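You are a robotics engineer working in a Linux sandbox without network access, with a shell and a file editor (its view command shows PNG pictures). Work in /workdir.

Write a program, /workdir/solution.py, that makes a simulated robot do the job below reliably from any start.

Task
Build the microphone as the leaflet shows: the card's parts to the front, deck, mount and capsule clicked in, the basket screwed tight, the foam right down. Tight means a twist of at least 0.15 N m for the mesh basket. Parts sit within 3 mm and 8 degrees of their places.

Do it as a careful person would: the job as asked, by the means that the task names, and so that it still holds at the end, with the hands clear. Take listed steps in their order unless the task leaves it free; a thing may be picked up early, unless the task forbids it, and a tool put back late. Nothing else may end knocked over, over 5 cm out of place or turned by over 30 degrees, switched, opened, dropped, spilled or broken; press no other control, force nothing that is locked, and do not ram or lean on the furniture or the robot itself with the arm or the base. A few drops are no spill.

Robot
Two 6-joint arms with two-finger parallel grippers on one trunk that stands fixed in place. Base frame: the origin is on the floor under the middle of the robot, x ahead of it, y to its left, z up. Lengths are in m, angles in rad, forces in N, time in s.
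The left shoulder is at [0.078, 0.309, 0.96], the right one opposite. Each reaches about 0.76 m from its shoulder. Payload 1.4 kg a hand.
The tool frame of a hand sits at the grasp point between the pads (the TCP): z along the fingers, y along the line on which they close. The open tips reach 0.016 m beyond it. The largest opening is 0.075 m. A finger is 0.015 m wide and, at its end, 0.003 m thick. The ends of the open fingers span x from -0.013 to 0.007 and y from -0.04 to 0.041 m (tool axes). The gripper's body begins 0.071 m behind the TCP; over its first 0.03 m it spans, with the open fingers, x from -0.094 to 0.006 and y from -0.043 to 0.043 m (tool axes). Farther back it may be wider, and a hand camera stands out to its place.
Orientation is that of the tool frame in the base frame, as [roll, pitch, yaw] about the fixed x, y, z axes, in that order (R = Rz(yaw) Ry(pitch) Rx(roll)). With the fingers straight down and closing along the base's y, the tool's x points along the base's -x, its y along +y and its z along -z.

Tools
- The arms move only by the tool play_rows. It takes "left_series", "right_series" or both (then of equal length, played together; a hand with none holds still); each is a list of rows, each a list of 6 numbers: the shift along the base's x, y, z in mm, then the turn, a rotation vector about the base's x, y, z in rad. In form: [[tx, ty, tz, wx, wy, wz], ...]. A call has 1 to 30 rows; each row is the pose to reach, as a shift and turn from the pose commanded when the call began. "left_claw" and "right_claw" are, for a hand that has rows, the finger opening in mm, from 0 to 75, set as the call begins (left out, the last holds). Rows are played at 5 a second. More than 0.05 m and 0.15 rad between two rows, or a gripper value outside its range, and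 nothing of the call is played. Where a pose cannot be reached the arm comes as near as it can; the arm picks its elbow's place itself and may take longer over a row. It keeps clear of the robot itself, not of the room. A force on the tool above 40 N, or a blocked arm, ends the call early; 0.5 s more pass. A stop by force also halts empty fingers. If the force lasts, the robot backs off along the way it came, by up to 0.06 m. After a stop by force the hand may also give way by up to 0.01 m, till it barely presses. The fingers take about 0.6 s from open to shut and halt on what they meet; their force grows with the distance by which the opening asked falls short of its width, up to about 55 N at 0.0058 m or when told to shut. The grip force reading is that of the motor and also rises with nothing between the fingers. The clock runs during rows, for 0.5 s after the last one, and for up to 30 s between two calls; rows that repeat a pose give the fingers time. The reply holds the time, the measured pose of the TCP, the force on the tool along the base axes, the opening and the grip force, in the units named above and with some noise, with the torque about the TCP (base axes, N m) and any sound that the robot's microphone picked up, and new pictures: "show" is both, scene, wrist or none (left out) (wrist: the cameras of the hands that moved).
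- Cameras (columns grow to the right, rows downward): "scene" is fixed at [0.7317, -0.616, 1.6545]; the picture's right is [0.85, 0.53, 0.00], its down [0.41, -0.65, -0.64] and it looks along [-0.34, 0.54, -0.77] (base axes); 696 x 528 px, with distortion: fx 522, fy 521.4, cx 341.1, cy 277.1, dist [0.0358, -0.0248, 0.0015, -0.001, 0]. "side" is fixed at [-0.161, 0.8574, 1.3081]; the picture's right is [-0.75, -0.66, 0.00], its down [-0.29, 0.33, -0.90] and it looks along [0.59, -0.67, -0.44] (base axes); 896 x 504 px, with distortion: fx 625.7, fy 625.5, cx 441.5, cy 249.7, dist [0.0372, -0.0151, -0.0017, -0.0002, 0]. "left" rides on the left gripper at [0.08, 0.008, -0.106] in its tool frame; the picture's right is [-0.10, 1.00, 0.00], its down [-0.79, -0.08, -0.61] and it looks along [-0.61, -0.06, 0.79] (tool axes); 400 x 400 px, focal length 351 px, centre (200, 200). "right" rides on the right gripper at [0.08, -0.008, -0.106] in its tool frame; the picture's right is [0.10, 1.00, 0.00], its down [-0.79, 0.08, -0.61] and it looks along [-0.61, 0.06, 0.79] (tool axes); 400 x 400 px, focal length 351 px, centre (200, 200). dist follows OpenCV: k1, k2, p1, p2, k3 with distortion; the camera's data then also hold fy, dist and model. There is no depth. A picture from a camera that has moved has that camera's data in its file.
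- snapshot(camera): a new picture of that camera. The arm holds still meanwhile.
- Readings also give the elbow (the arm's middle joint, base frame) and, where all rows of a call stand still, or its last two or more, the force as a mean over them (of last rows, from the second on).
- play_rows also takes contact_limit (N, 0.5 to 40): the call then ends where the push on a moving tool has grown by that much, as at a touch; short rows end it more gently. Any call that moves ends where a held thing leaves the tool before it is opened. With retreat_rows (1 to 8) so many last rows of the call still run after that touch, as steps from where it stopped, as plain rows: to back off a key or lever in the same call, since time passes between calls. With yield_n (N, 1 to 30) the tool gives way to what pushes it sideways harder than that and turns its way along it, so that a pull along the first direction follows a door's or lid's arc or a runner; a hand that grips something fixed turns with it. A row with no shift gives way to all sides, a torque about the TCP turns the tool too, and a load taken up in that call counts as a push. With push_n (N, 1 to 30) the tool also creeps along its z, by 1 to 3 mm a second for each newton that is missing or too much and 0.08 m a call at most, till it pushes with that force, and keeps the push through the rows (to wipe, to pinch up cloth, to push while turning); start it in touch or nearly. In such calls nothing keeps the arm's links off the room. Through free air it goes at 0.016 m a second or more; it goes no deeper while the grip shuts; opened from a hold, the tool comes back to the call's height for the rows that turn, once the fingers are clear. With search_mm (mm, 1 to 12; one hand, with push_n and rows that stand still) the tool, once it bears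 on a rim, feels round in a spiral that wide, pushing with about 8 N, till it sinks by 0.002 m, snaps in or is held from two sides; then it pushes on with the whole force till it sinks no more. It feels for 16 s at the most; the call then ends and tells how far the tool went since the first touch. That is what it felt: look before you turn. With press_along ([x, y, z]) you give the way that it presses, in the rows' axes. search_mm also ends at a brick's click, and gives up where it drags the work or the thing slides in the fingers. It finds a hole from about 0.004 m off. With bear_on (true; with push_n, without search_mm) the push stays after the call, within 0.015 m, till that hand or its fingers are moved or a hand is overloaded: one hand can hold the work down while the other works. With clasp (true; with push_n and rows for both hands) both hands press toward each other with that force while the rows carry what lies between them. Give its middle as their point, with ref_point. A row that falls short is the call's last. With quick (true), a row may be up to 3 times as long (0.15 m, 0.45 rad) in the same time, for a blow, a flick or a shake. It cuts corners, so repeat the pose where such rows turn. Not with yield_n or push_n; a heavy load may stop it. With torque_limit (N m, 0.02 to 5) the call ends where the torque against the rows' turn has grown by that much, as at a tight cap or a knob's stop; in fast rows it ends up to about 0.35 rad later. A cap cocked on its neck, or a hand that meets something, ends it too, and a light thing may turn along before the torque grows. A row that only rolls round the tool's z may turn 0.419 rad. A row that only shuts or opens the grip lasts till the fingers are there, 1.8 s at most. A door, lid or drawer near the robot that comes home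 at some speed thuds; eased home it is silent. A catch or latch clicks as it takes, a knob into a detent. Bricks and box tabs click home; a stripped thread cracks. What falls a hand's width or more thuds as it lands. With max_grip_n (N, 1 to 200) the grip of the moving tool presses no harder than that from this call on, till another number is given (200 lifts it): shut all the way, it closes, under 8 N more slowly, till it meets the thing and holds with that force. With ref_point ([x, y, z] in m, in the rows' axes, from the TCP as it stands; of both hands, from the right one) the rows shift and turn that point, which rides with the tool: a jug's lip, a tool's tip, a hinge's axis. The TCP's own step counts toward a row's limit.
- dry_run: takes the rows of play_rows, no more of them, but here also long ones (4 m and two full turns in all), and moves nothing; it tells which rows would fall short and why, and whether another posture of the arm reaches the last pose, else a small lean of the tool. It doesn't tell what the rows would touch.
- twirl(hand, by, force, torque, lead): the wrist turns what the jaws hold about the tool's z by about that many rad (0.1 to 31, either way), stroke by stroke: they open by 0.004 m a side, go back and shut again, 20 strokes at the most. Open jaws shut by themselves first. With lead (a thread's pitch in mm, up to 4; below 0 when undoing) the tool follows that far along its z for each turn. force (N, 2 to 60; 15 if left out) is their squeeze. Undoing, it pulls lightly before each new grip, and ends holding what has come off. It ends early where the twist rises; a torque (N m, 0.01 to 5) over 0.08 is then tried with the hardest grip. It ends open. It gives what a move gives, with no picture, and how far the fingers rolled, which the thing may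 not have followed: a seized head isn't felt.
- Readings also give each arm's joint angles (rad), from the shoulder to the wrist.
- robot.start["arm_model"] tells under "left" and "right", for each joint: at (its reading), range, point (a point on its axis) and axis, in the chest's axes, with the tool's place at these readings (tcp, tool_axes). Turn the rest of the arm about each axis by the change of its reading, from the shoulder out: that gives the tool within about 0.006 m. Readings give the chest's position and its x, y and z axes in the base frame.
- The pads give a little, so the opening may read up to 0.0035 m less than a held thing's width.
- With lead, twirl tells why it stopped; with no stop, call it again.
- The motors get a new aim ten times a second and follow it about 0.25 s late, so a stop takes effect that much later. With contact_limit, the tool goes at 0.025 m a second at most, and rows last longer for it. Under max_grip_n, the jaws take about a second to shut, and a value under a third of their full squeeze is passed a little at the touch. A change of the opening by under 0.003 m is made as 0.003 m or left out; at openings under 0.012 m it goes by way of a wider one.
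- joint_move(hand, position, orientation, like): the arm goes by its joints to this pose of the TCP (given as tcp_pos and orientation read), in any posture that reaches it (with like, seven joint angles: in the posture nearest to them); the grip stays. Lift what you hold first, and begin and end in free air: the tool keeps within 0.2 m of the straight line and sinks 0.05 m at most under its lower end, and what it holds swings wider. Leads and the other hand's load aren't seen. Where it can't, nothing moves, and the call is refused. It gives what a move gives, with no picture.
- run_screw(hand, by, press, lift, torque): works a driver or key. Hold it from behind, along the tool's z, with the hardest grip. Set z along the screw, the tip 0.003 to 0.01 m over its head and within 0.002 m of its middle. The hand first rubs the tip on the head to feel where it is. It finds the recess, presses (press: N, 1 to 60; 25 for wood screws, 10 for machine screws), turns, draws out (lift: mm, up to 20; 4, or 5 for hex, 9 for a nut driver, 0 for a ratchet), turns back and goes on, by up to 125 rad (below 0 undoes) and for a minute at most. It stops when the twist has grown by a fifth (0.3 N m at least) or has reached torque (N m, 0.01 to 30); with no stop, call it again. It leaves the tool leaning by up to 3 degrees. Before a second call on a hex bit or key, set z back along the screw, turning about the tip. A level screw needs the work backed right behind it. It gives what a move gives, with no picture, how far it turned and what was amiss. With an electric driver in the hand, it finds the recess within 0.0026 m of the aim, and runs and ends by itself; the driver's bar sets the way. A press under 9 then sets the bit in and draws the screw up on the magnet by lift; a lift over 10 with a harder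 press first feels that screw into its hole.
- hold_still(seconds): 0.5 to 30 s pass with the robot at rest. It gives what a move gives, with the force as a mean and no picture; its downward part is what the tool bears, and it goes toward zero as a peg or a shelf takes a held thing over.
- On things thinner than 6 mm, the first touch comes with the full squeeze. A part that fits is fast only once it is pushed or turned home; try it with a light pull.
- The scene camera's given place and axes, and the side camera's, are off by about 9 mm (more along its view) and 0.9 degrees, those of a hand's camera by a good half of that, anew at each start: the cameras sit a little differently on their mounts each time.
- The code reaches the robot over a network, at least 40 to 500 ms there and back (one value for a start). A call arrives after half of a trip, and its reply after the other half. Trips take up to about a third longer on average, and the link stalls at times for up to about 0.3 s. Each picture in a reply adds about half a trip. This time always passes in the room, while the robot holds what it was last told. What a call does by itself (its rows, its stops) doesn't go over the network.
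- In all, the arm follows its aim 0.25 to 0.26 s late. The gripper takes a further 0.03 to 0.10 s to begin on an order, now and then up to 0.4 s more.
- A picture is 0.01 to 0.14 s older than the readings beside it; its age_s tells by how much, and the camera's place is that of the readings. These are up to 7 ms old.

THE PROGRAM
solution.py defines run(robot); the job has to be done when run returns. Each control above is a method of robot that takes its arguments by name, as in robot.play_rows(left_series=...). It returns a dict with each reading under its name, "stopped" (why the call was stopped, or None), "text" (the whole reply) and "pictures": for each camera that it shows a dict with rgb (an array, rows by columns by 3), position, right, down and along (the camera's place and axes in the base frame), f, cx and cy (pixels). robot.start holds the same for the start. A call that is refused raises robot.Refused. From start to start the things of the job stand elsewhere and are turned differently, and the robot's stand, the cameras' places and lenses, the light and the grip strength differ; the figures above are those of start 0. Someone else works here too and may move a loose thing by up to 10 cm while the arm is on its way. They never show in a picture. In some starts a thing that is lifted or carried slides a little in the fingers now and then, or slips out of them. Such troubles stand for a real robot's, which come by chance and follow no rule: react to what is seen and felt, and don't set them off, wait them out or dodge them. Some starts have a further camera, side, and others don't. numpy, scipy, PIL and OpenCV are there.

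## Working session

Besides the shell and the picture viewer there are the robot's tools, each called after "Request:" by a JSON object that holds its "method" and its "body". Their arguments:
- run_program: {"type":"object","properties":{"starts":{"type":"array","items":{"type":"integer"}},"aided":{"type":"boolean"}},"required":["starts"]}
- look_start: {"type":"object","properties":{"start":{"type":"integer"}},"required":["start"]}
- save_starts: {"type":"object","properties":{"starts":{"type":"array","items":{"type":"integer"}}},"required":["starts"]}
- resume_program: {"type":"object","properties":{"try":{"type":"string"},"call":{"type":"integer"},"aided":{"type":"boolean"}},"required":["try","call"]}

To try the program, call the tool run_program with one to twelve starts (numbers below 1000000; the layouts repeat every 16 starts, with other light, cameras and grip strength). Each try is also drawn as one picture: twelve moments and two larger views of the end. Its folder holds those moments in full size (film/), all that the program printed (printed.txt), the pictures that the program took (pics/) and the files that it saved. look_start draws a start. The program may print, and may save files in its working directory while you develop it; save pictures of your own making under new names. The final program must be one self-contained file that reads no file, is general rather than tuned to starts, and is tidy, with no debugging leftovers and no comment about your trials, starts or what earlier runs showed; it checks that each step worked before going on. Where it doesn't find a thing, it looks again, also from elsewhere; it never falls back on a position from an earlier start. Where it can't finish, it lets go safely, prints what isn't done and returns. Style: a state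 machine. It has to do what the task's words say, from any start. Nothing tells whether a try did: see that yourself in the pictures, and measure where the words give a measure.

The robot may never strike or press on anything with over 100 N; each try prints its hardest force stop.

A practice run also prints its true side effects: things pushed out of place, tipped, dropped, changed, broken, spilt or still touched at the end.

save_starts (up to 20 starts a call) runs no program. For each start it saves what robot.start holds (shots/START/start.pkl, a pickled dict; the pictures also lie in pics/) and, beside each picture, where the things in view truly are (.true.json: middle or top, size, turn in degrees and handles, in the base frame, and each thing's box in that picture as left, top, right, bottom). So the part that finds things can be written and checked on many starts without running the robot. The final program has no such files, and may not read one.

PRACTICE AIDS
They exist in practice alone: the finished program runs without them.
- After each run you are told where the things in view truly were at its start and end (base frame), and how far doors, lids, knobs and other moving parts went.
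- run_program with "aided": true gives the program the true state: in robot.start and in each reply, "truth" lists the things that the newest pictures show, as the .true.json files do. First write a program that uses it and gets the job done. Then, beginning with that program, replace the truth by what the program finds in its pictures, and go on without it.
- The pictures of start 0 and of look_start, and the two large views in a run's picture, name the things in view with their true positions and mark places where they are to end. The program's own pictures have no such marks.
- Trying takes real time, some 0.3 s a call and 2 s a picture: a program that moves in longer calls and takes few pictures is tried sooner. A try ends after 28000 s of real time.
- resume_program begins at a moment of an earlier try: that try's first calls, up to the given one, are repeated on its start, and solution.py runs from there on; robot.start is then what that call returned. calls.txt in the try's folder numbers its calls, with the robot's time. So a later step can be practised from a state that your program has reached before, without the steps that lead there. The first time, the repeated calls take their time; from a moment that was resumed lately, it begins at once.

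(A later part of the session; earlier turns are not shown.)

View /workdir/v/all0.png

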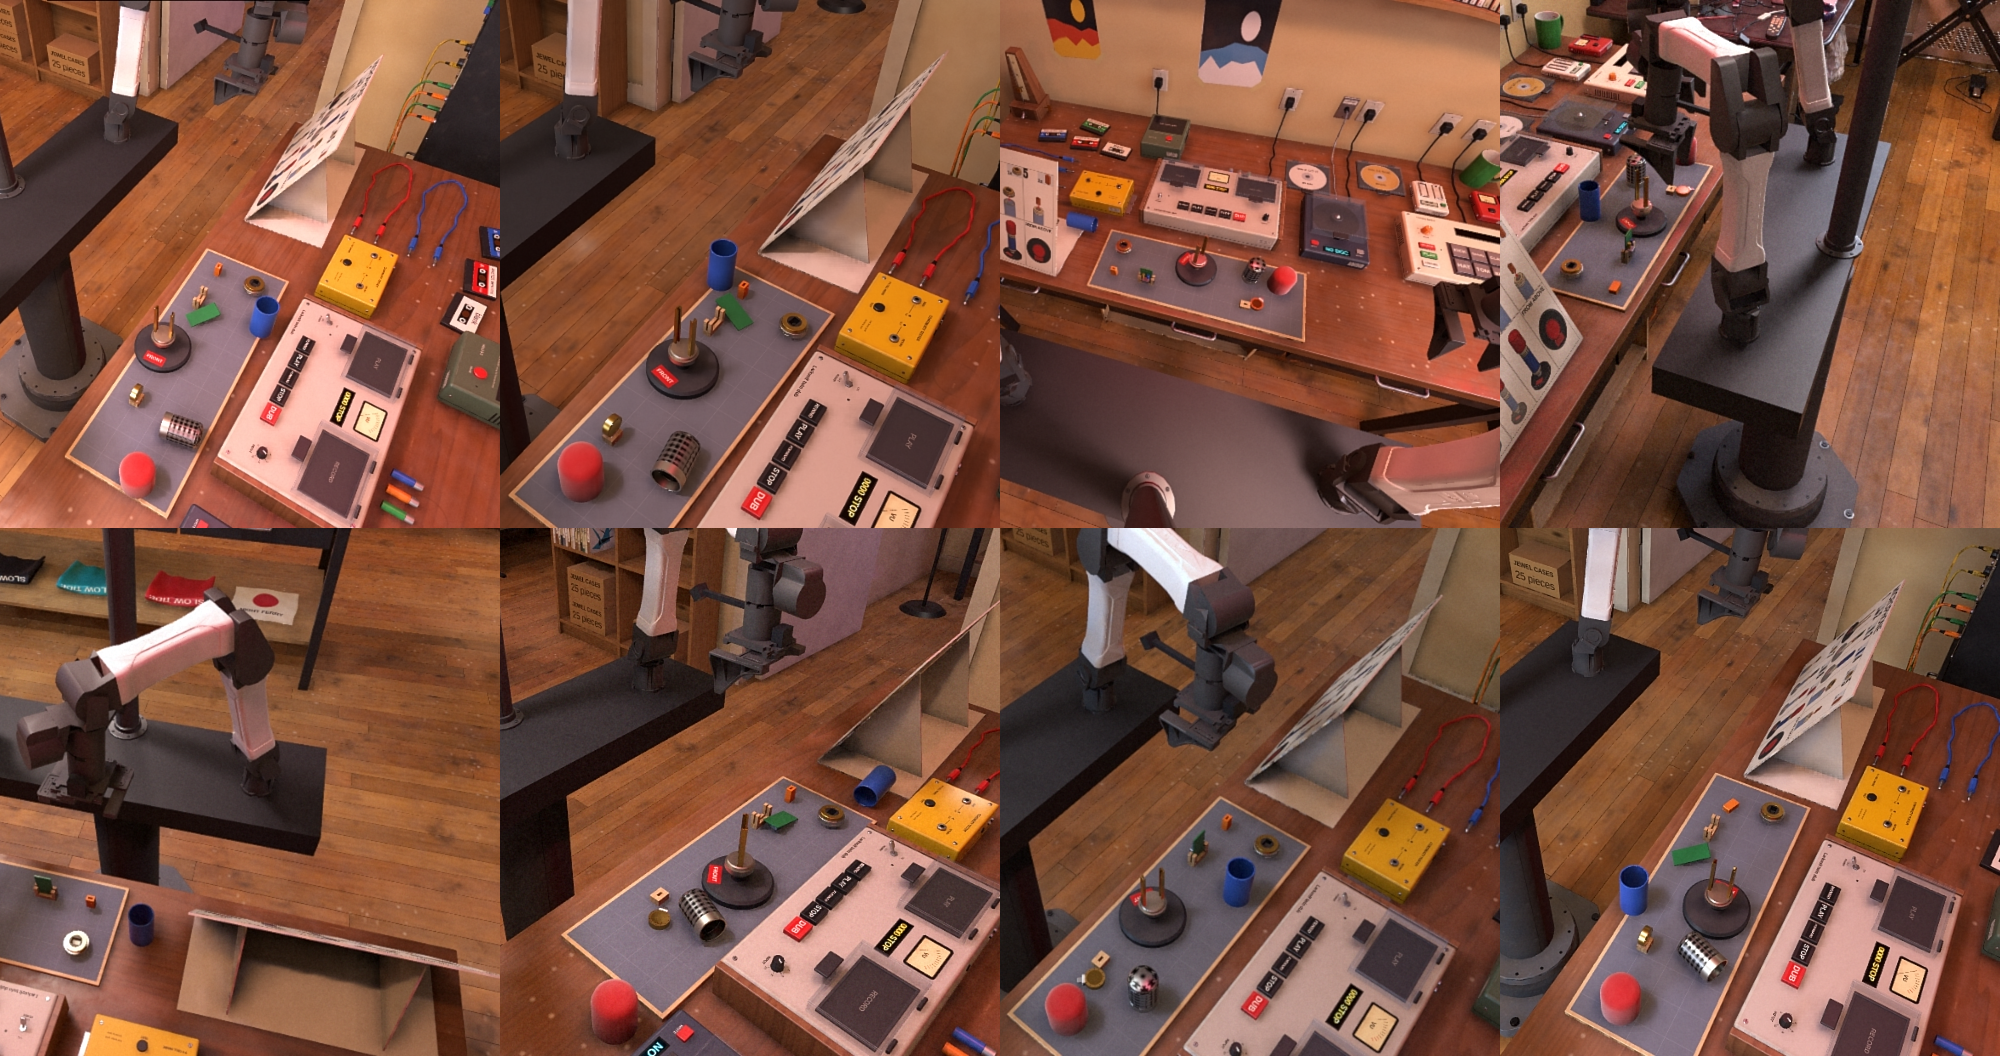

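View /workdir/v/all1.png

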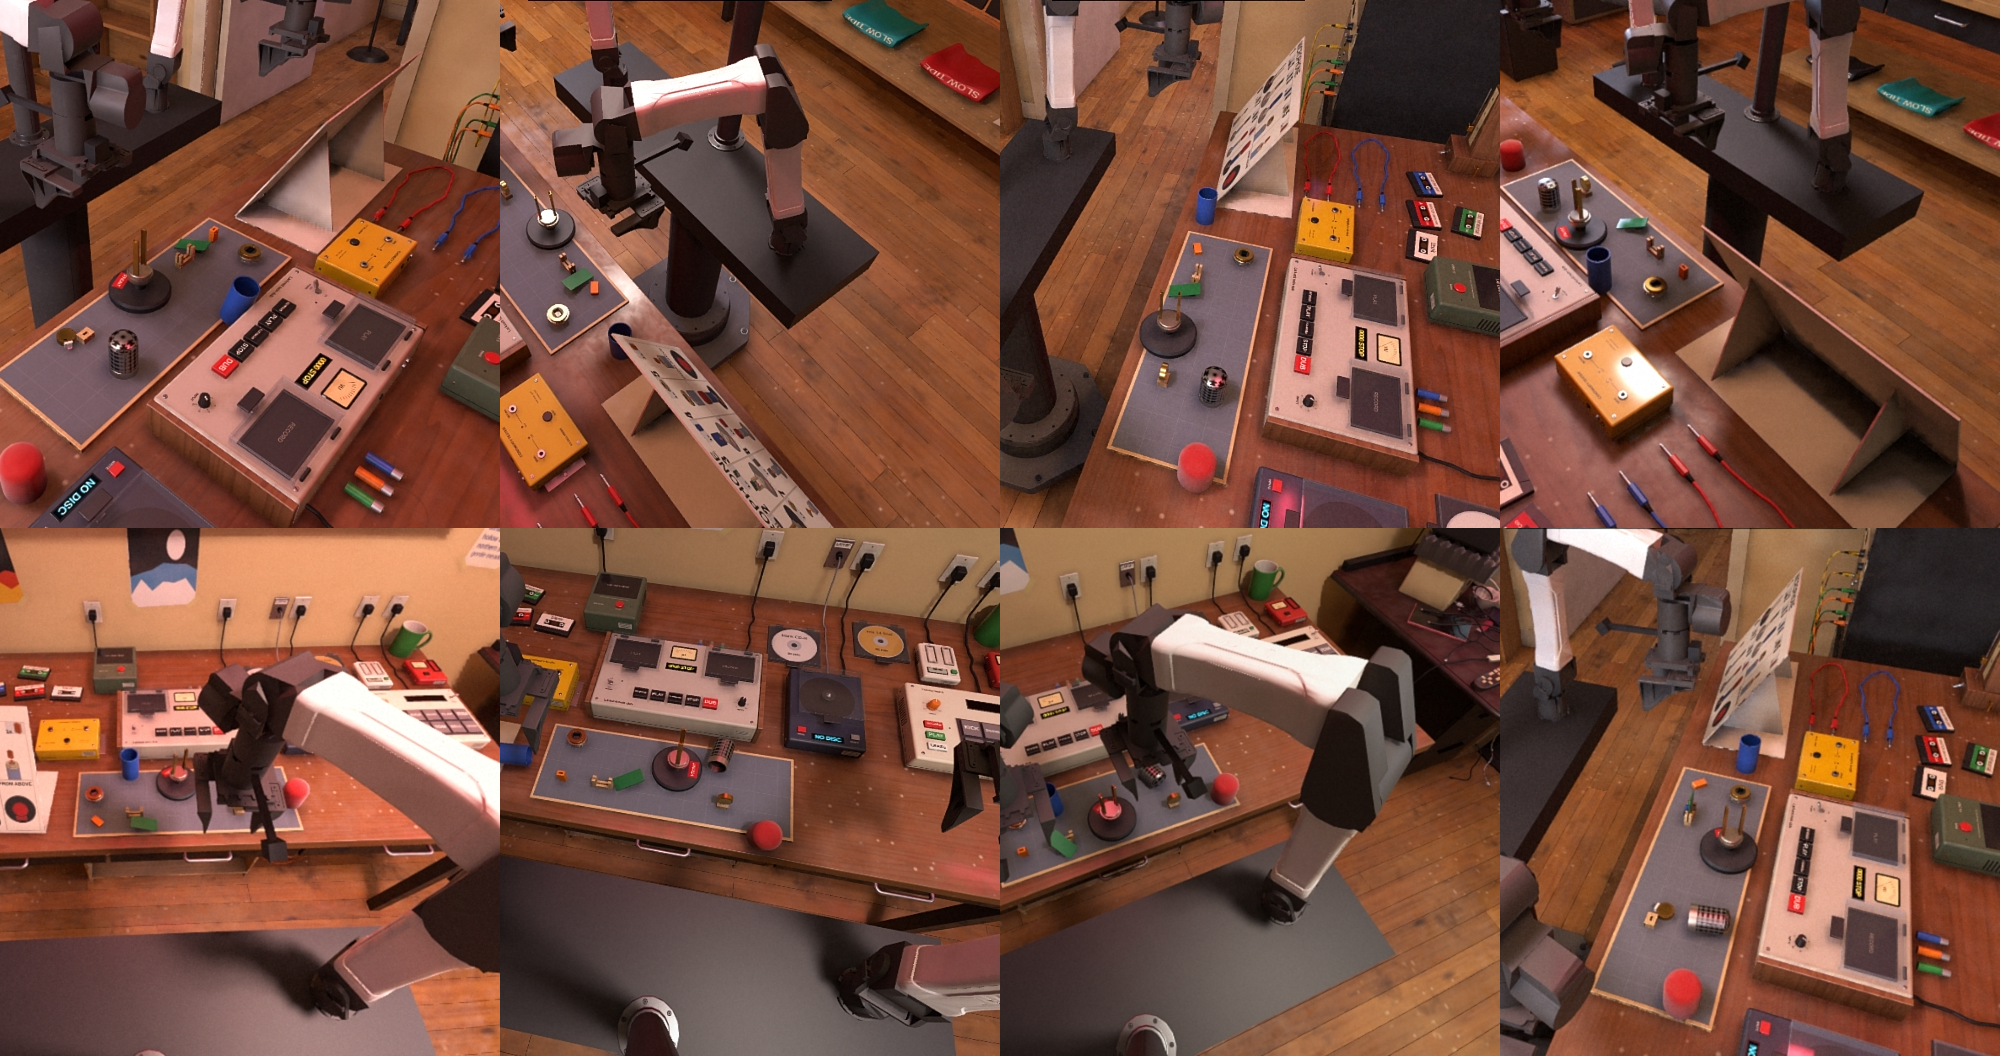

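```bash
mkdir -p /workdir/dev; cd /workdir; cat > dev/base0.py <<'E'
import numpy as np, cv2, pickle, time
from scipy.spatial.transform import Rotation as Rot
def rv(v): return Rot.from_rotvec(v).as_matrix()
def lg(R): return Rot.from_matrix(R).as_rotvec()
def rpy(a): return Rot.from_euler('xyz',a).as_matrix()
def unit(v):
    v=np.asarray(v,float); return v/np.linalg.norm(v)
DOWN=np.diag([-1.,1,-1])
def Rz(a): return rv([0,0,a])
def Ry(a): return rv([0,a,0])
def Rx(a): return rv([a,0,0])
class Rig:
    def __init__(s,robot):
        s.r=robot; s.last=robot.start; s.log=[]
        s.cmd={h:s.pose(h) for h in('left','right')}
    def pose(s,h): return np.array(s.last[h+'_tcp_pos']),rpy(s.last[h+'_orientation'])
    def call(s,name,tag='',**k):
        t=time.time()
        r=getattr(s.r,name)(**k)
        s.log.append(dict(name=name,tag=tag,args=k,reply=r,cmd=dict(s.cmd)))
        if 'left_tcp_pos' in r: s.last=r
        return r
    def move(s,h,p,R,step=0.03,astep=0.12,hold=1,tag='',**k):
        p0,R0=s.cmd[h]; d=np.array(p)-p0; w=lg(R@R0.T)
        n=max(1,int(np.ceil(max(np.linalg.norm(d)/step,np.linalg.norm(w)/astep))))
        if n>28:
            s.move(h,p0+d/2,rv(w/2)@R0,step,astep,0); return s.move(h,p,R,step,astep,hold,tag,**k)
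        rows=[list(d*1000*i/n)+list(w*i/n) for i in range(1,n+1)]
        rows+= [rows[-1]]*hold
        rows=[[float(x) for x in r] for r in rows]
        s.cmd[h]=(np.array(p,float),R)
        r=s.call('play_rows',tag,**{h+'_series':rows},**k)
        if r['stopped']: print('STOP',r['stopped']); s.cmd[h]=s.pose(h)
        return r
    def save(s):
        pickle.dump(dict(start=s.r.start,log=s.log),open('log.pkl','wb'))
CAMP={'left':np.array([.08,.008,-.106]),'right':np.array([.08,-.008,-.106])}
CAMA={'left':unit([-.61,-.06,.79]),'right':unit([-.61,.06,.79])}
def look_pose(h,target,dist,R):
    return np.array(target)-R@(CAMP[h]+CAMA[h]*dist)
E
cat > dev/e1.py <<'E'
def run(robot):
    g=Rig(robot)
    print(robot.start['text'])
    T={t['name']:t for t in robot.start['truth']['things']} if isinstance(robot.start['truth'],dict) else {t['name']:t for t in robot.start['truth']}
    try:
        # leaflet
        for y in (0.40,0.50,0.6):
            R=Ry(-0.25)@DOWN
            r=g.move('left',look_pose('left',[0.50,y,0.89],0.27,R),R,show='wrist',tag='leaf')
        print(r['text'])
        R=DOWN
        g.move('left',[0.3,0.3,1.0],R)
        for n,d in (('capsule deck',0.19),('capsule mount',0.19),('circuit card',0.2),('body tube',0.2)):
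            c=np.array(T[n]['centre'])
            R=Rz(-0.5)@Ry(0.0)@DOWN
            p=look_pose('left',c,d,R)
            g.move('left',p+[0,0,0.05],R)
            r=g.move('left',p,R,show='wrist',tag=n)
            print(n,p,r['left_tcp_pos'],r['left_orientation'],r['left_joint angles'])
            g.move('left',p+[0,0,0.05],R)
        g.move('left',[0.3,0.3,1.0],DOWN)
        for n,d in (('foam hood',0.24),('mesh basket',0.22),('microphone capsule',0.19),('microphone foot',0.27)):
            c=np.array(T[n]['centre'])
            R=Rz(0.2)@Ry(0.0)@DOWN
            p=look_pose('right',c,d,R)
            g.move('right',[p[0],p[1],0.97],R)
            r=g.move('right',p,R,show='wrist',tag=n)
            print(n,p,r['right_tcp_pos'],r['right_orientation'],r['right_joint angles'])
            g.move('right',[p[0],p[1],0.97],R)
        print(r['text'])
        print([k for k in r])
    finally: g.save()
E
cat dev/base0.py dev/e1.py > solution.py
```

```text
(no output)
```

Request:
{"method": "run_program", "body": {"starts": [0], "aided": true}}

```text
start 0: the program ran to its end; ended at 54 s after 29 calls; force stops 0; side effects: none; picture: runs/002_start0/film.png
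truly, at the start (base frame, m): microphone foot middle [0.458, -0.132, 0.833], turned 5.0 degrees; circuit card middle [0.49, -0.023, 0.774], turned -39.0 degrees; body tube middle [0.601, 0.015, 0.809], turned -53.0 degrees; foam hood middle [0.554, -0.372, 0.801], turned -170.0 degrees; capsule deck middle [0.546, 0.101, 0.78], turned -88.0 degrees; capsule mount middle [0.461, 0.097, 0.783], turned -88.0 degrees; microphone capsule middle [0.475, -0.252, 0.794], turned -88.0 degrees; mesh basket middle [0.577, -0.267, 0.792], turned 13.0 degrees; microphone leaflet middle [0.516, 0.506, 0.893], turned -86.0 degrees; red test lead first plug middle [0.67, 0.416, 0.766], turned 180.0 degrees
truly, at the end (base frame, m): microphone foot middle [0.458, -0.132, 0.833], turned 5.0 degrees; circuit card middle [0.49, -0.023, 0.774], turned -39.0 degrees; body tube middle [0.601, 0.015, 0.809], turned -53.0 degrees; foam hood middle [0.554, -0.372, 0.801], turned -170.0 degrees; capsule deck middle [0.546, 0.101, 0.78], turned -88.0 degrees; capsule mount middle [0.461, 0.097, 0.783], turned -88.0 degrees; microphone capsule middle [0.475, -0.252, 0.794], turned -88.0 degrees; mesh basket middle [0.577, -0.267, 0.792], turned 13.0 degrees; microphone kit board middle [0.514, -0.121, 0.779], turned -88.0 degrees; cassette deck dub button middle [0.695, -0.175, 0.826], slid to -0.0 (shut 0.0, open 0.002); cassette deck input knob middle [0.71, -0.245, 0.831], turned to 162.0 degrees (shut 0.0, open 270.0); cassette deck stop button middle [0.695, -0.135, 0.826], slid to -0.0 (shut 0.0, open 0.002); microphone leaflet middle [0.516, 0.506, 0.893], turned -86.0 degrees; disc writer write button middle [0.68, -0.387, 0.802], slid to -0.0 (shut 0.0, open 0.002); cassette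 deck forward button middle [0.695, -0.095, 0.826], slid to -0.0 (shut 0.0, open 0.002); battery drawer middle [0.582, -0.125, 0.638], slid to 0.0 (shut 0.0, open 0.336)
truly, parts that move: cable tester test button slides from 0 (shut) to 2 (open) mm: -0 at the start, -0 to -0 on the way, -0 at the end; adapter drawer slides from 0 (shut) to 336 (open) mm: 0 at the start, 0 to 0 on the way, 0 at the end; cassette deck power switch turns from 0 (shut) to 50 (open) degrees: 0 at the start, 0 to 0 on the way, 0 at the end; cassette deck rewind button slides from 0 (shut) to 2 (open) mm: -0 at the start, -0 to -0 on the way, -0 at the end; cassette deck play button slides from 0 (shut) to 2 (open) mm: -0 at the start, -0 to -0 on the way, -0 at the end; cassette deck forward button slides from 0 (shut) to 2 (open) mm: -0 at the start, -0 to -0 on the way, -0 at the end; play well lid turns from 0 (shut) to 100 (open) degrees: -0 at the start, -0 to -0 on the way, -0 at the end; cassette deck stop button slides from 0 (shut) to 2 (open) mm: -0 at the start, -0 to -0 on the way, -0 at the end
[1.0, 0.0, 0.0], [0.0, 1.0, 0.0], [0.0, 0.0, 1.0]]
capsule deck [0.51611521 0.12120172 0.82411501] [0.4879, 0.1384, 0.8244] [-3.128, -0.028, 2.704] [0.363, 1.108, 0.0, 0.759, 1.302, 1.559, -0.075]
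capsule mount [0.43111521 0.11720172 0.82711501] [0.4088, 0.1323, 0.8509] [-3.131, 0.021, 2.677] [0.445, 0.674, 0.0, 1.436, 1.011, 1.56, -0.019]
circuit card [4.55049102e-01 6.53105995e-04 8.26015802e-01] [0.4255, 0.0267, 0.8243] [-3.136, -0.035, 2.676] [0.623, 1.108, 0.0, 0.763, 1.306, 1.56, 0.157]
body tube [0.5660491  0.03865311 0.8610158 ] [0.4292, 0.0253, 0.8273] [-3.134, -0.026, 2.679] [0.621, 1.119, 0.0, 0.73, 1.319, 1.56, 0.159]
foam hood [ 0.490181   -0.39146839  0.88461896] [0.4469, -0.4118, 0.8945] [-3.133, 0.003, -2.969] [-0.236, 0.7, 0.0, 1.218, 1.216, 1.578, -0.408]
mesh basket [ 0.52490058 -0.28286818  0.85981738] [0.4614, -0.3634, 0.8717] [-3.127, 0.023, -2.966] [-0.122, 0.721, 0.0, 1.272, 1.124, 1.578, -0.298]
microphone capsule [ 0.44047995 -0.26246788  0.83811501] [0.3753, -0.3447, 0.8474] [-3.131, 0.018, -2.969] [-0.101, 0.429, 0.0, 1.841, 0.852, 1.576, -0.274]
microphone foot [ 0.37660163 -0.1568687   0.94032133] [0.3082, -0.2365, 0.9403] [-3.14, -0.014, -2.966] [0.241, 0.131, 0.0, 1.847, 1.178, 1.573, 0.063]
clock: 52.8
left_tcp_pos: [0.1732, 0.2848, 0.9762]
left_orientation: [-3.133, 0.03, -3.091]
left_contact_force: [2.6, -1.1, 1.0]
left_wrist_torque: [-0.1, -0.07, 0.09]
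left_grip_width: 0.0749
left_gripper_force: 0.1
left_joint angles: [0.077, -0.476, 0.0, 2.196, 1.391, 1.566, 0.127]
left_elbow: [-0.0409, 0.3081, 1.195]
right_tcp_pos: [0.3082, -0.2365, 0.9403]
right_orientation: [-3.14, -0.014, -2.966]
right_contact_force: [5.4, 0.6, 1.7]
right_wrist_torque: [0.0, 0.12, 0.05]
right_grip_width: 0.0749
right_gripper_force: 0.0
right_joint angles: [0.241, 0.131, 0.0, 1.847, 1.178, 1.573, 0.063]
right_elbow: [0.1129, -0.287, 1.222]
right joints allow a turn about the tool's z of: [2.094, -2.269]
chest position: [-0.0001, 0.0001, 0.9601]
chest axes: [[1.0, 0.0, 0.0], [0.0, 1.0, 0.0], [0.0, 0.0, 1.0]]
['stopped', 'text', 'clock', 'left_tcp_pos', 'left_orientation', 'left_contact_force', 'left_wrist_torque', 'left_grip_width', 'left_gripper_force', 'left_joint angles', 'left_elbow', 'right_tcp_pos', 'right_orientation', 'right_contact_force', 'right_wrist_torque', 'right_grip_width', 'right_gripper_force', 'right_joint angles', 'right_elbow', "right joints allow a turn about the tool's z of", 'chest position', 'chest axes', 'truth', 'pictures']
```

```bash
cd /workdir; ls runs/002_start0 runs/002_start0/pics; head -c 1500 runs/002_start0/calls.txt; cat > dev/mont.py <<'E'
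import sys,cv2,numpy as np
def mont(ims,cols,scale=1,out='v/m.png',labels=None):
    ims=[cv2.resize(i,None,fx=scale,fy=scale,interpolation=cv2.INTER_CUBIC) if scale!=1 else i.copy() for i in ims]
    H=max(i.shape[0] for i in ims);W=max(i.shape[1] for i in ims)
    rows=(len(ims)+cols-1)//cols
    o=np.zeros((rows*H,cols*W,3),np.uint8)
    for k,i in enumerate(ims):
        if labels: cv2.putText(i,str(labels[k]),(4,16),0,0.5,(0,255,255),1,cv2.LINE_AA)
        o[k//cols*H:k//cols*H+i.shape[0],k%cols*W:k%cols*W+i.shape[1]]=i
    cv2.imwrite(out,o)
E
python3 - <<'E'
import pickle,sys,cv2
sys.path.insert(0,'dev')
from mont import mont
d=pickle.load(open('runs/002_start0/log.pkl','rb'))
ims=[];lab=[]
for l in d['log']:
    t=l['reply']['text']
    ex=[x for x in t.split('\n') if not x.startswith(('left_','right_','chest','clock'))]
    print(l['tag'],ex)
    for c,p in l['reply']['pictures'].items():
        ims.append(cv2.rotate(p['rgb'][...,::-1].copy(),cv2.ROTATE_180));lab.append(l['tag'])
mont(ims[:3],3,1.6,'v/a.png')
mont(ims[3:],4,1.2,'v/b.png',lab[3:])
E
```

```text
runs/002_start0:
calls.txt
film
film.png
log.pkl
pics
printed.txt
solution.py

runs/002_start0/pics:
000_left.json
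000_left.png
000_right.json
000_right.png
000_scene.json
000_scene.png
000_side.json
000_side.png
001_left.json
001_left.png
002_left.json
002_left.png
003_left.json
003_left.png
008_left.json
008_left.png
011_left.json
011_left.png
015_left.json
015_left.png
019_left.json
019_left.png
024_right.json
024_right.png
028_right.json
028_right.png
032_right.json
032_right.png
036_right.json
036_right.png
1 1.7 s play_rows
2 3.7 s play_rows
3 5.8 s play_rows
4 9.2 s play_rows
5 12.2 s play_rows
6 13.7 s play_rows
7 15.3 s play_rows
8 16.9 s play_rows
9 18.3 s play_rows
10 19.9 s play_rows
11 21.5 s play_rows
12 23.1 s play_rows
13 24.7 s play_rows
14 25.9 s play_rows
15 27.3 s play_rows
16 28.9 s play_rows
17 32.5 s play_rows
18 35.0 s play_rows
19 36.7 s play_rows
20 38.5 s play_rows
21 39.7 s play_rows
22 41.6 s play_rows
23 43.6 s play_rows
24 45.2 s play_rows
25 47.3 s play_rows
26 49.5 s play_rows
27 51.5 s play_rows
28 52.8 s play_rows
29 54.1 s play_rows
leaf ["left joints allow a turn about the tool's z of: [1.745, -2.443]"]
leaf ["left joints allow a turn about the tool's z of: [1.396, -2.618]"]
leaf ["left joints allow a turn about the tool's z of: [1.222, -2.793]"]
 ["left joints allow a turn about the tool's z of: [2.094, -2.094]"]
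 ['left hand out of reach, approached as far as the arm can: row 11 (row 11: joint 4 at its end (1 is at the shoulder); short by 0.03 m and 0.052 rad)', "left joints allow a turn about the tool's z of: [1.92, -2.094]"]
capsule deck ["left joints allow a turn about the tool's z of: [1.92, -2.094]"]
 ["left joints allow a turn about the tool's z of: [1.92, -2.094]"]
 ["left joints allow a turn about the tool's z of: [2.094, -2.094]"]
capsule mount ["left joints allow a turn about the tool's z of: [2.094, -2.094]"]
 ["left joints allow a turn about the tool's z of: [2.094, -2.094]"]
 ['left hand out of reach, approached as far as the arm can: row 4 (row 4: joint 4 at its end (1 is at the shoulder); short by 0.006 m and 0.0 rad)', "left joints allow a turn about the tool's z of: [2.269, -1.92]"]
circuit card ["left joints allow a turn about the tool's z of: [2.269, -1.92]"]
 ["left joints allow a turn about the tool's z of: [2.269, -1.92]"]
 ['left hand out of reach, approached as far as the arm can: row 1 (row 1: joint 4 at its end (1 is at the shoulder); short by 0.02 m and 0.0 rad)', "left joints allow a turn about the tool's z of: [2.269, -1.92]"]
body tube ["left joints allow a turn about the tool's z of: [2.269, -1.92]"]
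 ["left joints allow a turn about the tool's z of: [2.269, -1.92]"]
 ["left joints allow a turn about the tool's z of: [1.222, -0.873]"]
 ['right hand out of reach, approached as far as the arm can: row 9 (row 9: joint 4 at its end (1 is at the shoulder); short by 0.02 m and 0.017 rad)', "right joints allow a turn about the tool's z of: [2.443, -1.571]"]
foam hood ["right joints allow a turn about the tool's z of: [2.443, -1.571]"]
 ["right joints allow a turn about the tool's z of: [0.175, -1.571]"]
 ['right hand out of reach, approached as far as the arm can: row 2 (row 2: joint 4 at its end (1 is at the shoulder); short by 0.01 m and 0.0 rad)', "right joints allow a turn about the tool's z of: [2.443, -1.745]"]
mesh basket ["right joints allow a turn about the tool's z of: [2.443, -1.745]"]
 ["right joints allow a turn about the tool's z of: [2.443, -1.745]"]
 ["right joints allow a turn about the tool's z of: [2.443, -1.745]"]
microphone capsule ["right joints allow a turn about the tool's z of: [2.443, -1.745]"]
 ["right joints allow a turn about the tool's z of: [2.443, -1.745]"]
 ["right joints allow a turn about the tool's z of: [2.094, -2.269]"]
microphone foot ["right joints allow a turn about the tool's z of: [2.094, -2.269]"]
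 ["right joints allow a turn about the tool's z of: [2.094, -2.269]"]
```

View /workdir/v/a.png

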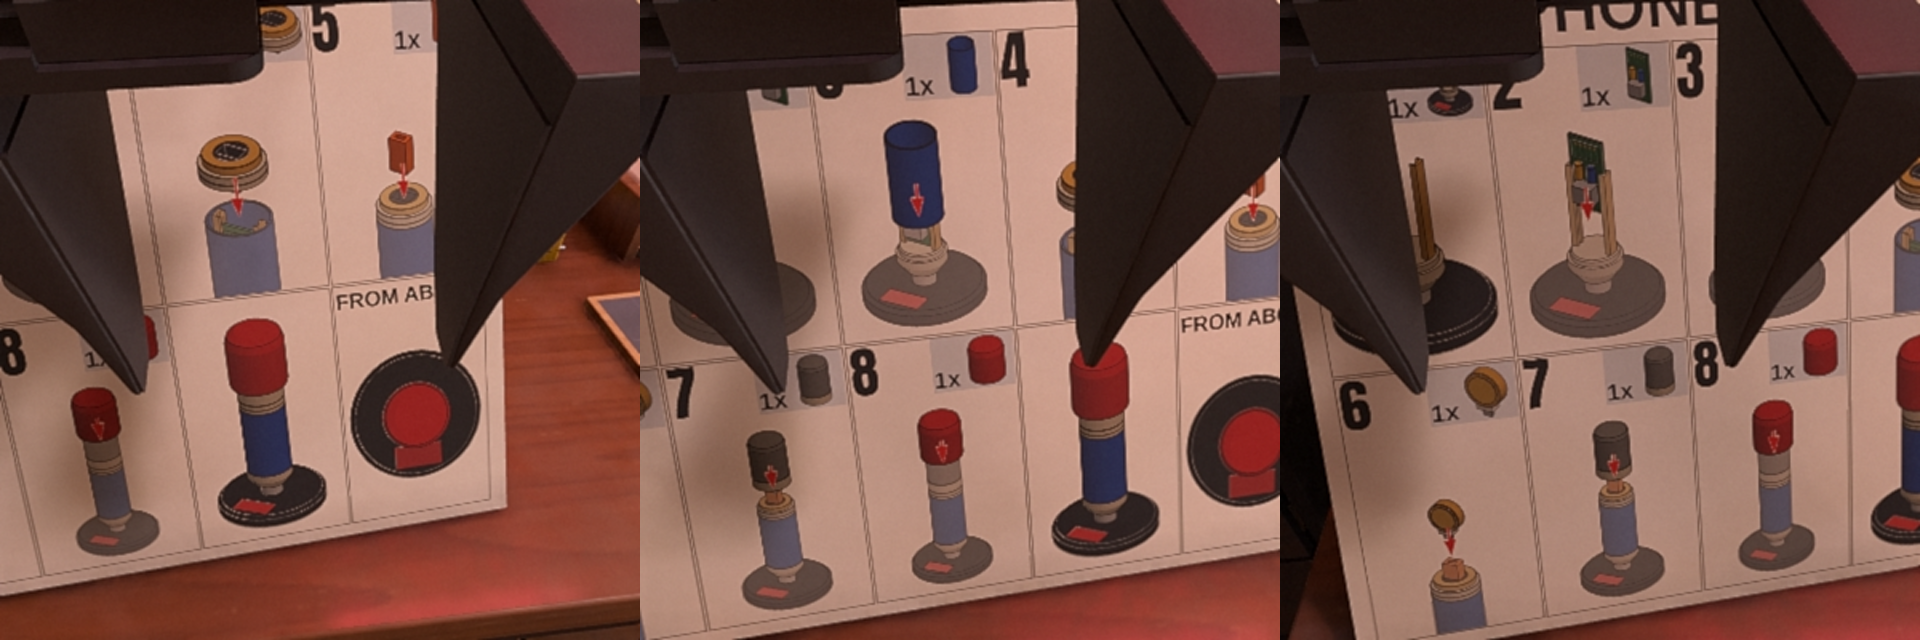

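View /workdir/v/b.png

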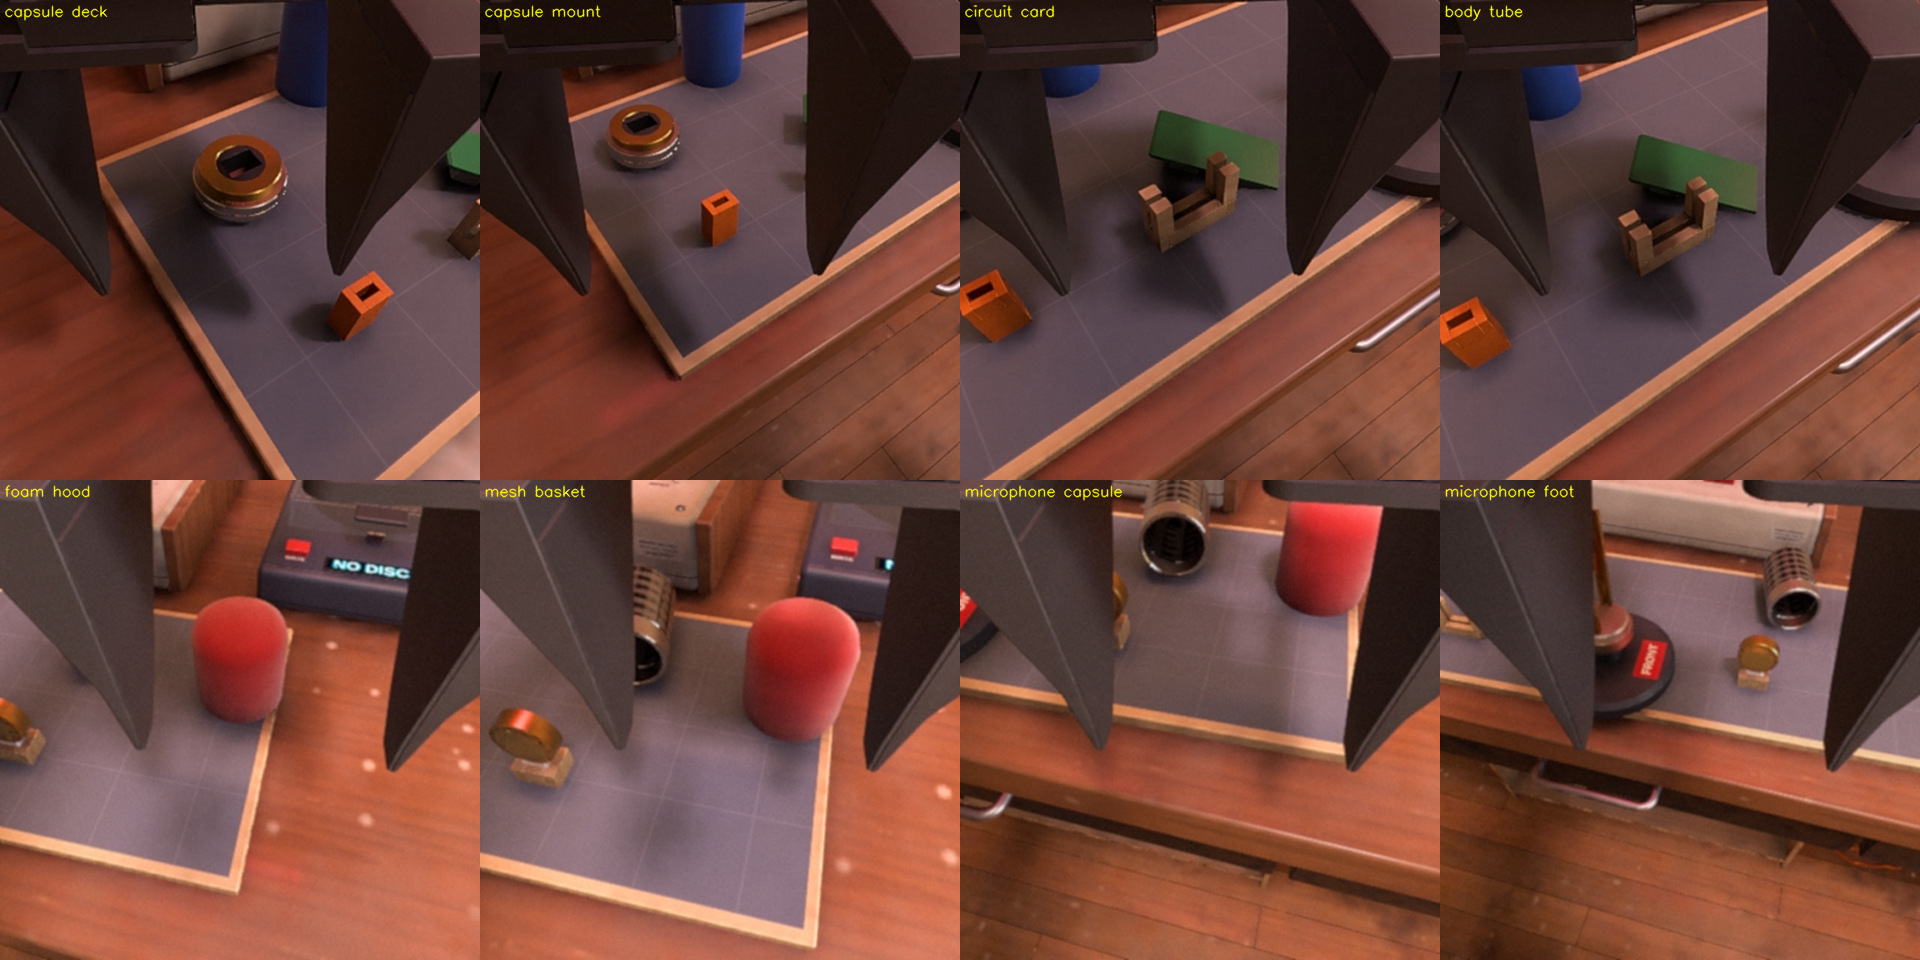

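```bash
cd /workdir; cat > /tmp/k.py <<'E'
import sys,pickle,numpy as np
exec(open('dev/base0.py').read())
np.set_printoptions(precision=4,suppress=True,linewidth=150)
def fk(m,q):
    R=np.eye(3);p=np.zeros(3);pts=[];axs=[]
    for i in range(7):
        a=np.array(m['axis'][i]);c=np.array(m['point'][i])
        pts.append(R@c+p);axs.append(R@a)
        if i==2: continue
        Q=rv(unit(a)*(q[i]-m['at'][i]))
        p=p+R@(c-Q@c);R=R@Q
    return R@np.array(m['tcp'])+p,R@np.array(m['tool_axes']).T,np.array(pts),np.array(axs)
for s in (0,5):
  d=pickle.load(open(f'shots/{s}/start.pkl','rb'))
  for h in('left','right'):
    m=d['arm_model'][h]
    p,R,pts,axs=fk(m,[0,0,0,np.pi/2,np.pi/2,np.pi/2,0])
    print(s,h,p,R.ravel());
    if s==0: print(np.hstack([pts,axs]))
d=pickle.load(open('runs/002_start0/log.pkl','rb'))
for l in d['log'][::4]:
    r=l['reply']
    for h in('left','right'):
        p,R,_,_=fk(d['start']['arm_model'][h],r[h+'_joint angles'])
        print(h,(p+[0,0,.96]-r[h+'_tcp_pos'])*1000,lg(R@rpy(r[h+'_orientation']).T),end=' ')
    print()
for l in d['log']:
    r=l['reply']
    for h,c in r['pictures'].items():
        R=rpy(r[h+'_orientation']);p=np.array(r[h+'_tcp_pos'])
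        print(h,R.T@(c['position']-p),R.T@c['right'],R.T@c['down'],R.T@c['along'],c['f'],c['cx'],c['age_s'])
for l in d['log'][:4]:
    r=l['reply'];h='left'
    print((np.array(r[h+'_tcp_pos'])-l['cmd'][h][0])*1000,lg(rpy(r[h+'_orientation'])@l['cmd'][h][1].T),r[h+'_contact_force'])
for s in range(16):
  d=pickle.load(open(f'shots/{s}/start.pkl','rb'))
  print(s,list(d['pictures']),d['left_tcp_pos'],d['right_tcp_pos'],d['chest position'],d['pictures']['scene']['position'],d['pictures']['left']['f'],d['pictures']['right']['f'])
E
python3 /tmp/k.py
```

```text
0 left [0.281  0.3    0.0837] [-1.      0.     -0.0001  0.      1.     -0.0001  0.0001 -0.0001 -1.    ]
[[ 0.06    0.3    -0.0409  0.      0.     -1.    ]
 [ 0.08    0.3    -0.      0.      1.      0.    ]
 [ 0.08    0.3    -0.      0.      0.      0.    ]
 [ 0.08    0.3     0.264   0.      1.     -0.    ]
 [ 0.325   0.3     0.324   0.      1.     -0.    ]
 [ 0.3645  0.3     0.25    1.0001  0.     -0.    ]
 [ 0.325   0.3     0.2147  0.0001  0.0001  1.    ]]
0 right [ 0.281  -0.3     0.0837] [-1.     -0.0001 -0.     -0.0001  1.      0.      0.     -0.     -1.    ]
[[ 0.06   -0.3    -0.0409  0.      0.      1.    ]
 [ 0.08   -0.3     0.      0.      1.      0.    ]
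 [ 0.08   -0.3     0.      0.      0.      0.    ]
 [ 0.08   -0.2999  0.264   0.      1.     -0.    ]
 [ 0.325  -0.3     0.324   0.      1.      0.    ]
 [ 0.3645 -0.3     0.2499 -1.      0.      0.0001]
 [ 0.325  -0.3     0.2147 -0.      0.     -1.    ]]
5 left [0.281  0.3    0.0837] [-1.  0. -0.  0.  1.  0.  0.  0. -1.]
5 right [ 0.2809 -0.3     0.0837] [-1.      0.0001 -0.0001  0.      1.     -0.0001  0.0001 -0.0001 -1.    ]
left [-0.25    0.1404  0.0735] [-0.0005  0.0029  0.0013] right [-0.4976 -0.1558  0.4134] [-0.0003  0.0006  0.0006] 
left [ 0.0566 -0.3005 -0.3886] [ 0.0007  0.0007 -0.0009] right [-0.3976 -0.1558  0.4134] [-0.0003  0.0006  0.0006] 
left [-0.1303  0.3508 -0.0213] [0.0002 0.0002 0.0006] right [-0.3976 -0.1558  0.4134] [-0.0003  0.0006  0.0006] 
left [ 0.1401  0.0014 -0.0952] [0.0003 0.0014 0.0011] right [-0.3976 -0.1558  0.4134] [-0.0003  0.0006  0.0006] 
left [-0.1644  0.4907  0.0091] [0.0007 0.0005 0.0005] right [-0.3976 -0.1558  0.4134] [-0.0003  0.0006  0.0006] 
left [0.2059 0.0597 0.0745] [ 0.0012 -0.0015  0.0015] right [ 0.0408 -0.0715 -0.1133] [-0.0011  0.0014 -0.0003] 
left [-0.0314 -0.0785  0.108 ] [ 0.0017 -0.0006 -0.0025] right [ 0.0982 -0.1046 -0.0965] [0.0002 0.0006 0.0005] 
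left [-0.1363  0.282   0.1778] [-0.0001  0.0003 -0.0006] right [ 0.0806 -0.1337 -0.0645] [-0.0011  0.0001 -0.0005] 
left [ 0.08    0.008  -0.1075] [-0.096   0.9954 -0.0004] [-0.7874 -0.0762 -0.6116] [-0.6089 -0.0584  0.7912] 351.1 200.0 0.044
left [ 0.0805  0.0075 -0.1072] [-0.0956  0.9955 -0.002 ] [-0.7875 -0.0769 -0.6116] [-0.6089 -0.0569  0.7912] 351.1 200.0 0.04
left [ 0.0805  0.0079 -0.107 ] [-0.0969  0.9953 -0.0011] [-0.787  -0.0774 -0.6121] [-0.6093 -0.0586  0.7908] 351.1 200.0 0.026
left [ 0.0805  0.0075 -0.1067] [-0.0972  0.9954 -0.0005] [-0.7863 -0.077  -0.6129] [-0.61   -0.0591  0.7902] 351.1 200.0 0.014
left [ 0.0804  0.0073 -0.1067] [-0.0958  0.9954 -0.0008] [-0.7868 -0.0762 -0.6125] [-0.6097 -0.0581  0.7904] 351.1 200.0 0.012
left [ 0.0804  0.0071 -0.1068] [-0.0963  0.9954 -0.0017] [-0.7877 -0.0773 -0.6112] [-0.6085 -0.0575  0.7915] 351.1 200.0 0.036
left [ 0.0806  0.0071 -0.1065] [-0.0962  0.9954 -0.0024] [-0.7875 -0.0775 -0.6116] [-0.6089 -0.057   0.7912] 351.1 200.0 0.035
right [ 0.0795 -0.0081 -0.1064] [ 0.0999  0.995  -0.0001] [-0.7862  0.0789 -0.6128] [-0.6098  0.0614  0.7902] 351.1 200.0 0.041
right [ 0.0793 -0.0084 -0.1061] [ 0.0991  0.995  -0.0019] [-0.7873  0.0772 -0.6118] [-0.6086  0.0622  0.791 ] 351.1 200.0 0.042
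right [ 0.0793 -0.0084 -0.1063] [ 0.0998  0.9949 -0.0004] [-0.787   0.0786 -0.612 ] [-0.6089  0.0615  0.7908] 351.1 200.0 0.038
right [ 0.0797 -0.0085 -0.1063] [0.0999 0.995  0.    ] [-0.7865  0.079  -0.6125] [-0.6095  0.0612  0.7904] 351.1 200.0 0.047
[-11.4654   1.8984  -0.7258] [ 0.0085  0.033  -0.0066] [-6.8, -1.9, -3.6]
[0.1346 2.3984 2.3742] [ 0.02   -0.0069  0.0158] [-7.0, -4.5, -4.3]
[-1.2654  0.4984  5.3742] [ 0.0238 -0.0049  0.0137] [-7.4, -8.0, -5.2]
[ 8.9  0.4 -3. ] [-0.0177 -0.0169 -0.0157] [5.6, 0.3, 2.8]
0 ['scene', 'right', 'left', 'side'] [0.2837, 0.4283, 0.9926] [0.2346, -0.493, 0.9927] [-0.0001, 0.0001, 0.9601] [ 0.7317 -0.616   1.6545] 351.1 351.1
1 ['scene', 'right', 'left', 'side'] [0.2371, 0.4915, 0.9918] [0.2829, -0.4291, 0.9928] [-0.0002, 0.0001, 0.96] [ 0.8154 -0.547   1.6037] 351.1 351.1
2 ['scene', 'right', 'left', 'side'] [0.2371, 0.4934, 1.0129] [0.284, -0.4313, 0.9903] [-0.0, -0.0, 0.9599] [0.0246 0.0191 1.4787] 351.1 351.1
3 ['scene', 'right', 'left', 'side'] [0.2496, 0.1155, 1.021] [0.304, -0.1412, 1.0257] [0.0001, -0.0001, 0.9601] [-0.1399  1.1819  1.7167] 351.1 351.1
4 ['scene', 'right', 'left', 'side'] [0.2718, 0.0444, 0.9964] [0.3287, -0.2905, 0.995] [-0.0001, -0.0, 0.96] [0.8457 0.2742 1.7247] 351.1 351.1
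5 ['scene', 'right', 'left', 'side'] [0.3242, 0.2266, 0.9949] [0.2943, -0.4117, 0.9913] [0.0, 0.0, 0.96] [ 0.888  -0.5909  1.4756] 351.1 351.1
6 ['scene', 'right', 'left', 'side'] [0.3272, 0.2236, 0.9961] [0.279, -0.4318, 0.9913] [-0.0, -0.0, 0.9598] [ 0.7902 -0.4328  1.6955] 351.1 351.1
7 ['scene', 'right', 'left', 'side'] [0.2701, 0.4425, 0.9918] [0.2477, -0.4744, 0.9932] [-0.0001, 0.0001, 0.96] [ 0.7031 -0.5864  1.6476] 351.1 351.1
8 ['scene', 'right', 'left', 'side'] [0.2963, 0.4059, 0.9929] [0.3226, -0.2311, 0.9955] [0.0001, -0.0001, 0.9599] [ 0.918  -0.7184  1.4684] 351.1 351.1
9 ['scene', 'right', 'left', 'side'] [0.3046, 0.1317, 0.9973] [0.2569, -0.4636, 0.9914] [-0.0, -0.0001, 0.9599] [0.6794 0.634  1.7769] 351.1 351.1
10 ['scene', 'right', 'left', 'side'] [0.2619, 0.4681, 0.9913] [0.264, -0.457, 0.9912] [0.0, -0.0, 0.96] [ 0.5638 -0.6877  1.5944] 351.1 351.1
11 ['scene', 'right', 'left', 'side'] [0.2979, 0.1536, 0.9954] [0.2843, -0.4232, 0.9925] [0.0002, 0.0, 0.96] [0.9912 0.9183 1.5947] 351.1 351.1
12 ['scene', 'right', 'left', 'side'] [0.2778, 0.437, 0.993] [0.2908, -0.1532, 1.0171] [0.0002, 0.0, 0.9599] [ 0.0311 -0.0027  1.4826] 351.1 351.1
13 ['scene', 'right', 'left', 'side'] [0.3107, 0.2852, 0.9944] [0.2938, -0.4062, 0.9924] [0.0001, -0.0001, 0.9601] [0.0188 0.0116 1.4722] 351.1 351.1
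14 ['scene', 'right', 'left', 'side'] [0.2667, 0.0692, 0.9959] [0.2941, -0.1555, 0.9952] [0.0001, -0.0, 0.9598] [ 0.0204 -0.0253  1.4766] 351.1 351.1
15 ['scene', 'right', 'left', 'side'] [0.3039, 0.2518, 0.9948] [0.2956, -0.3975, 0.9904] [-0.0001, -0.0, 0.96] [ 0.5582 -0.604   1.607 ] 351.1 351.1
```

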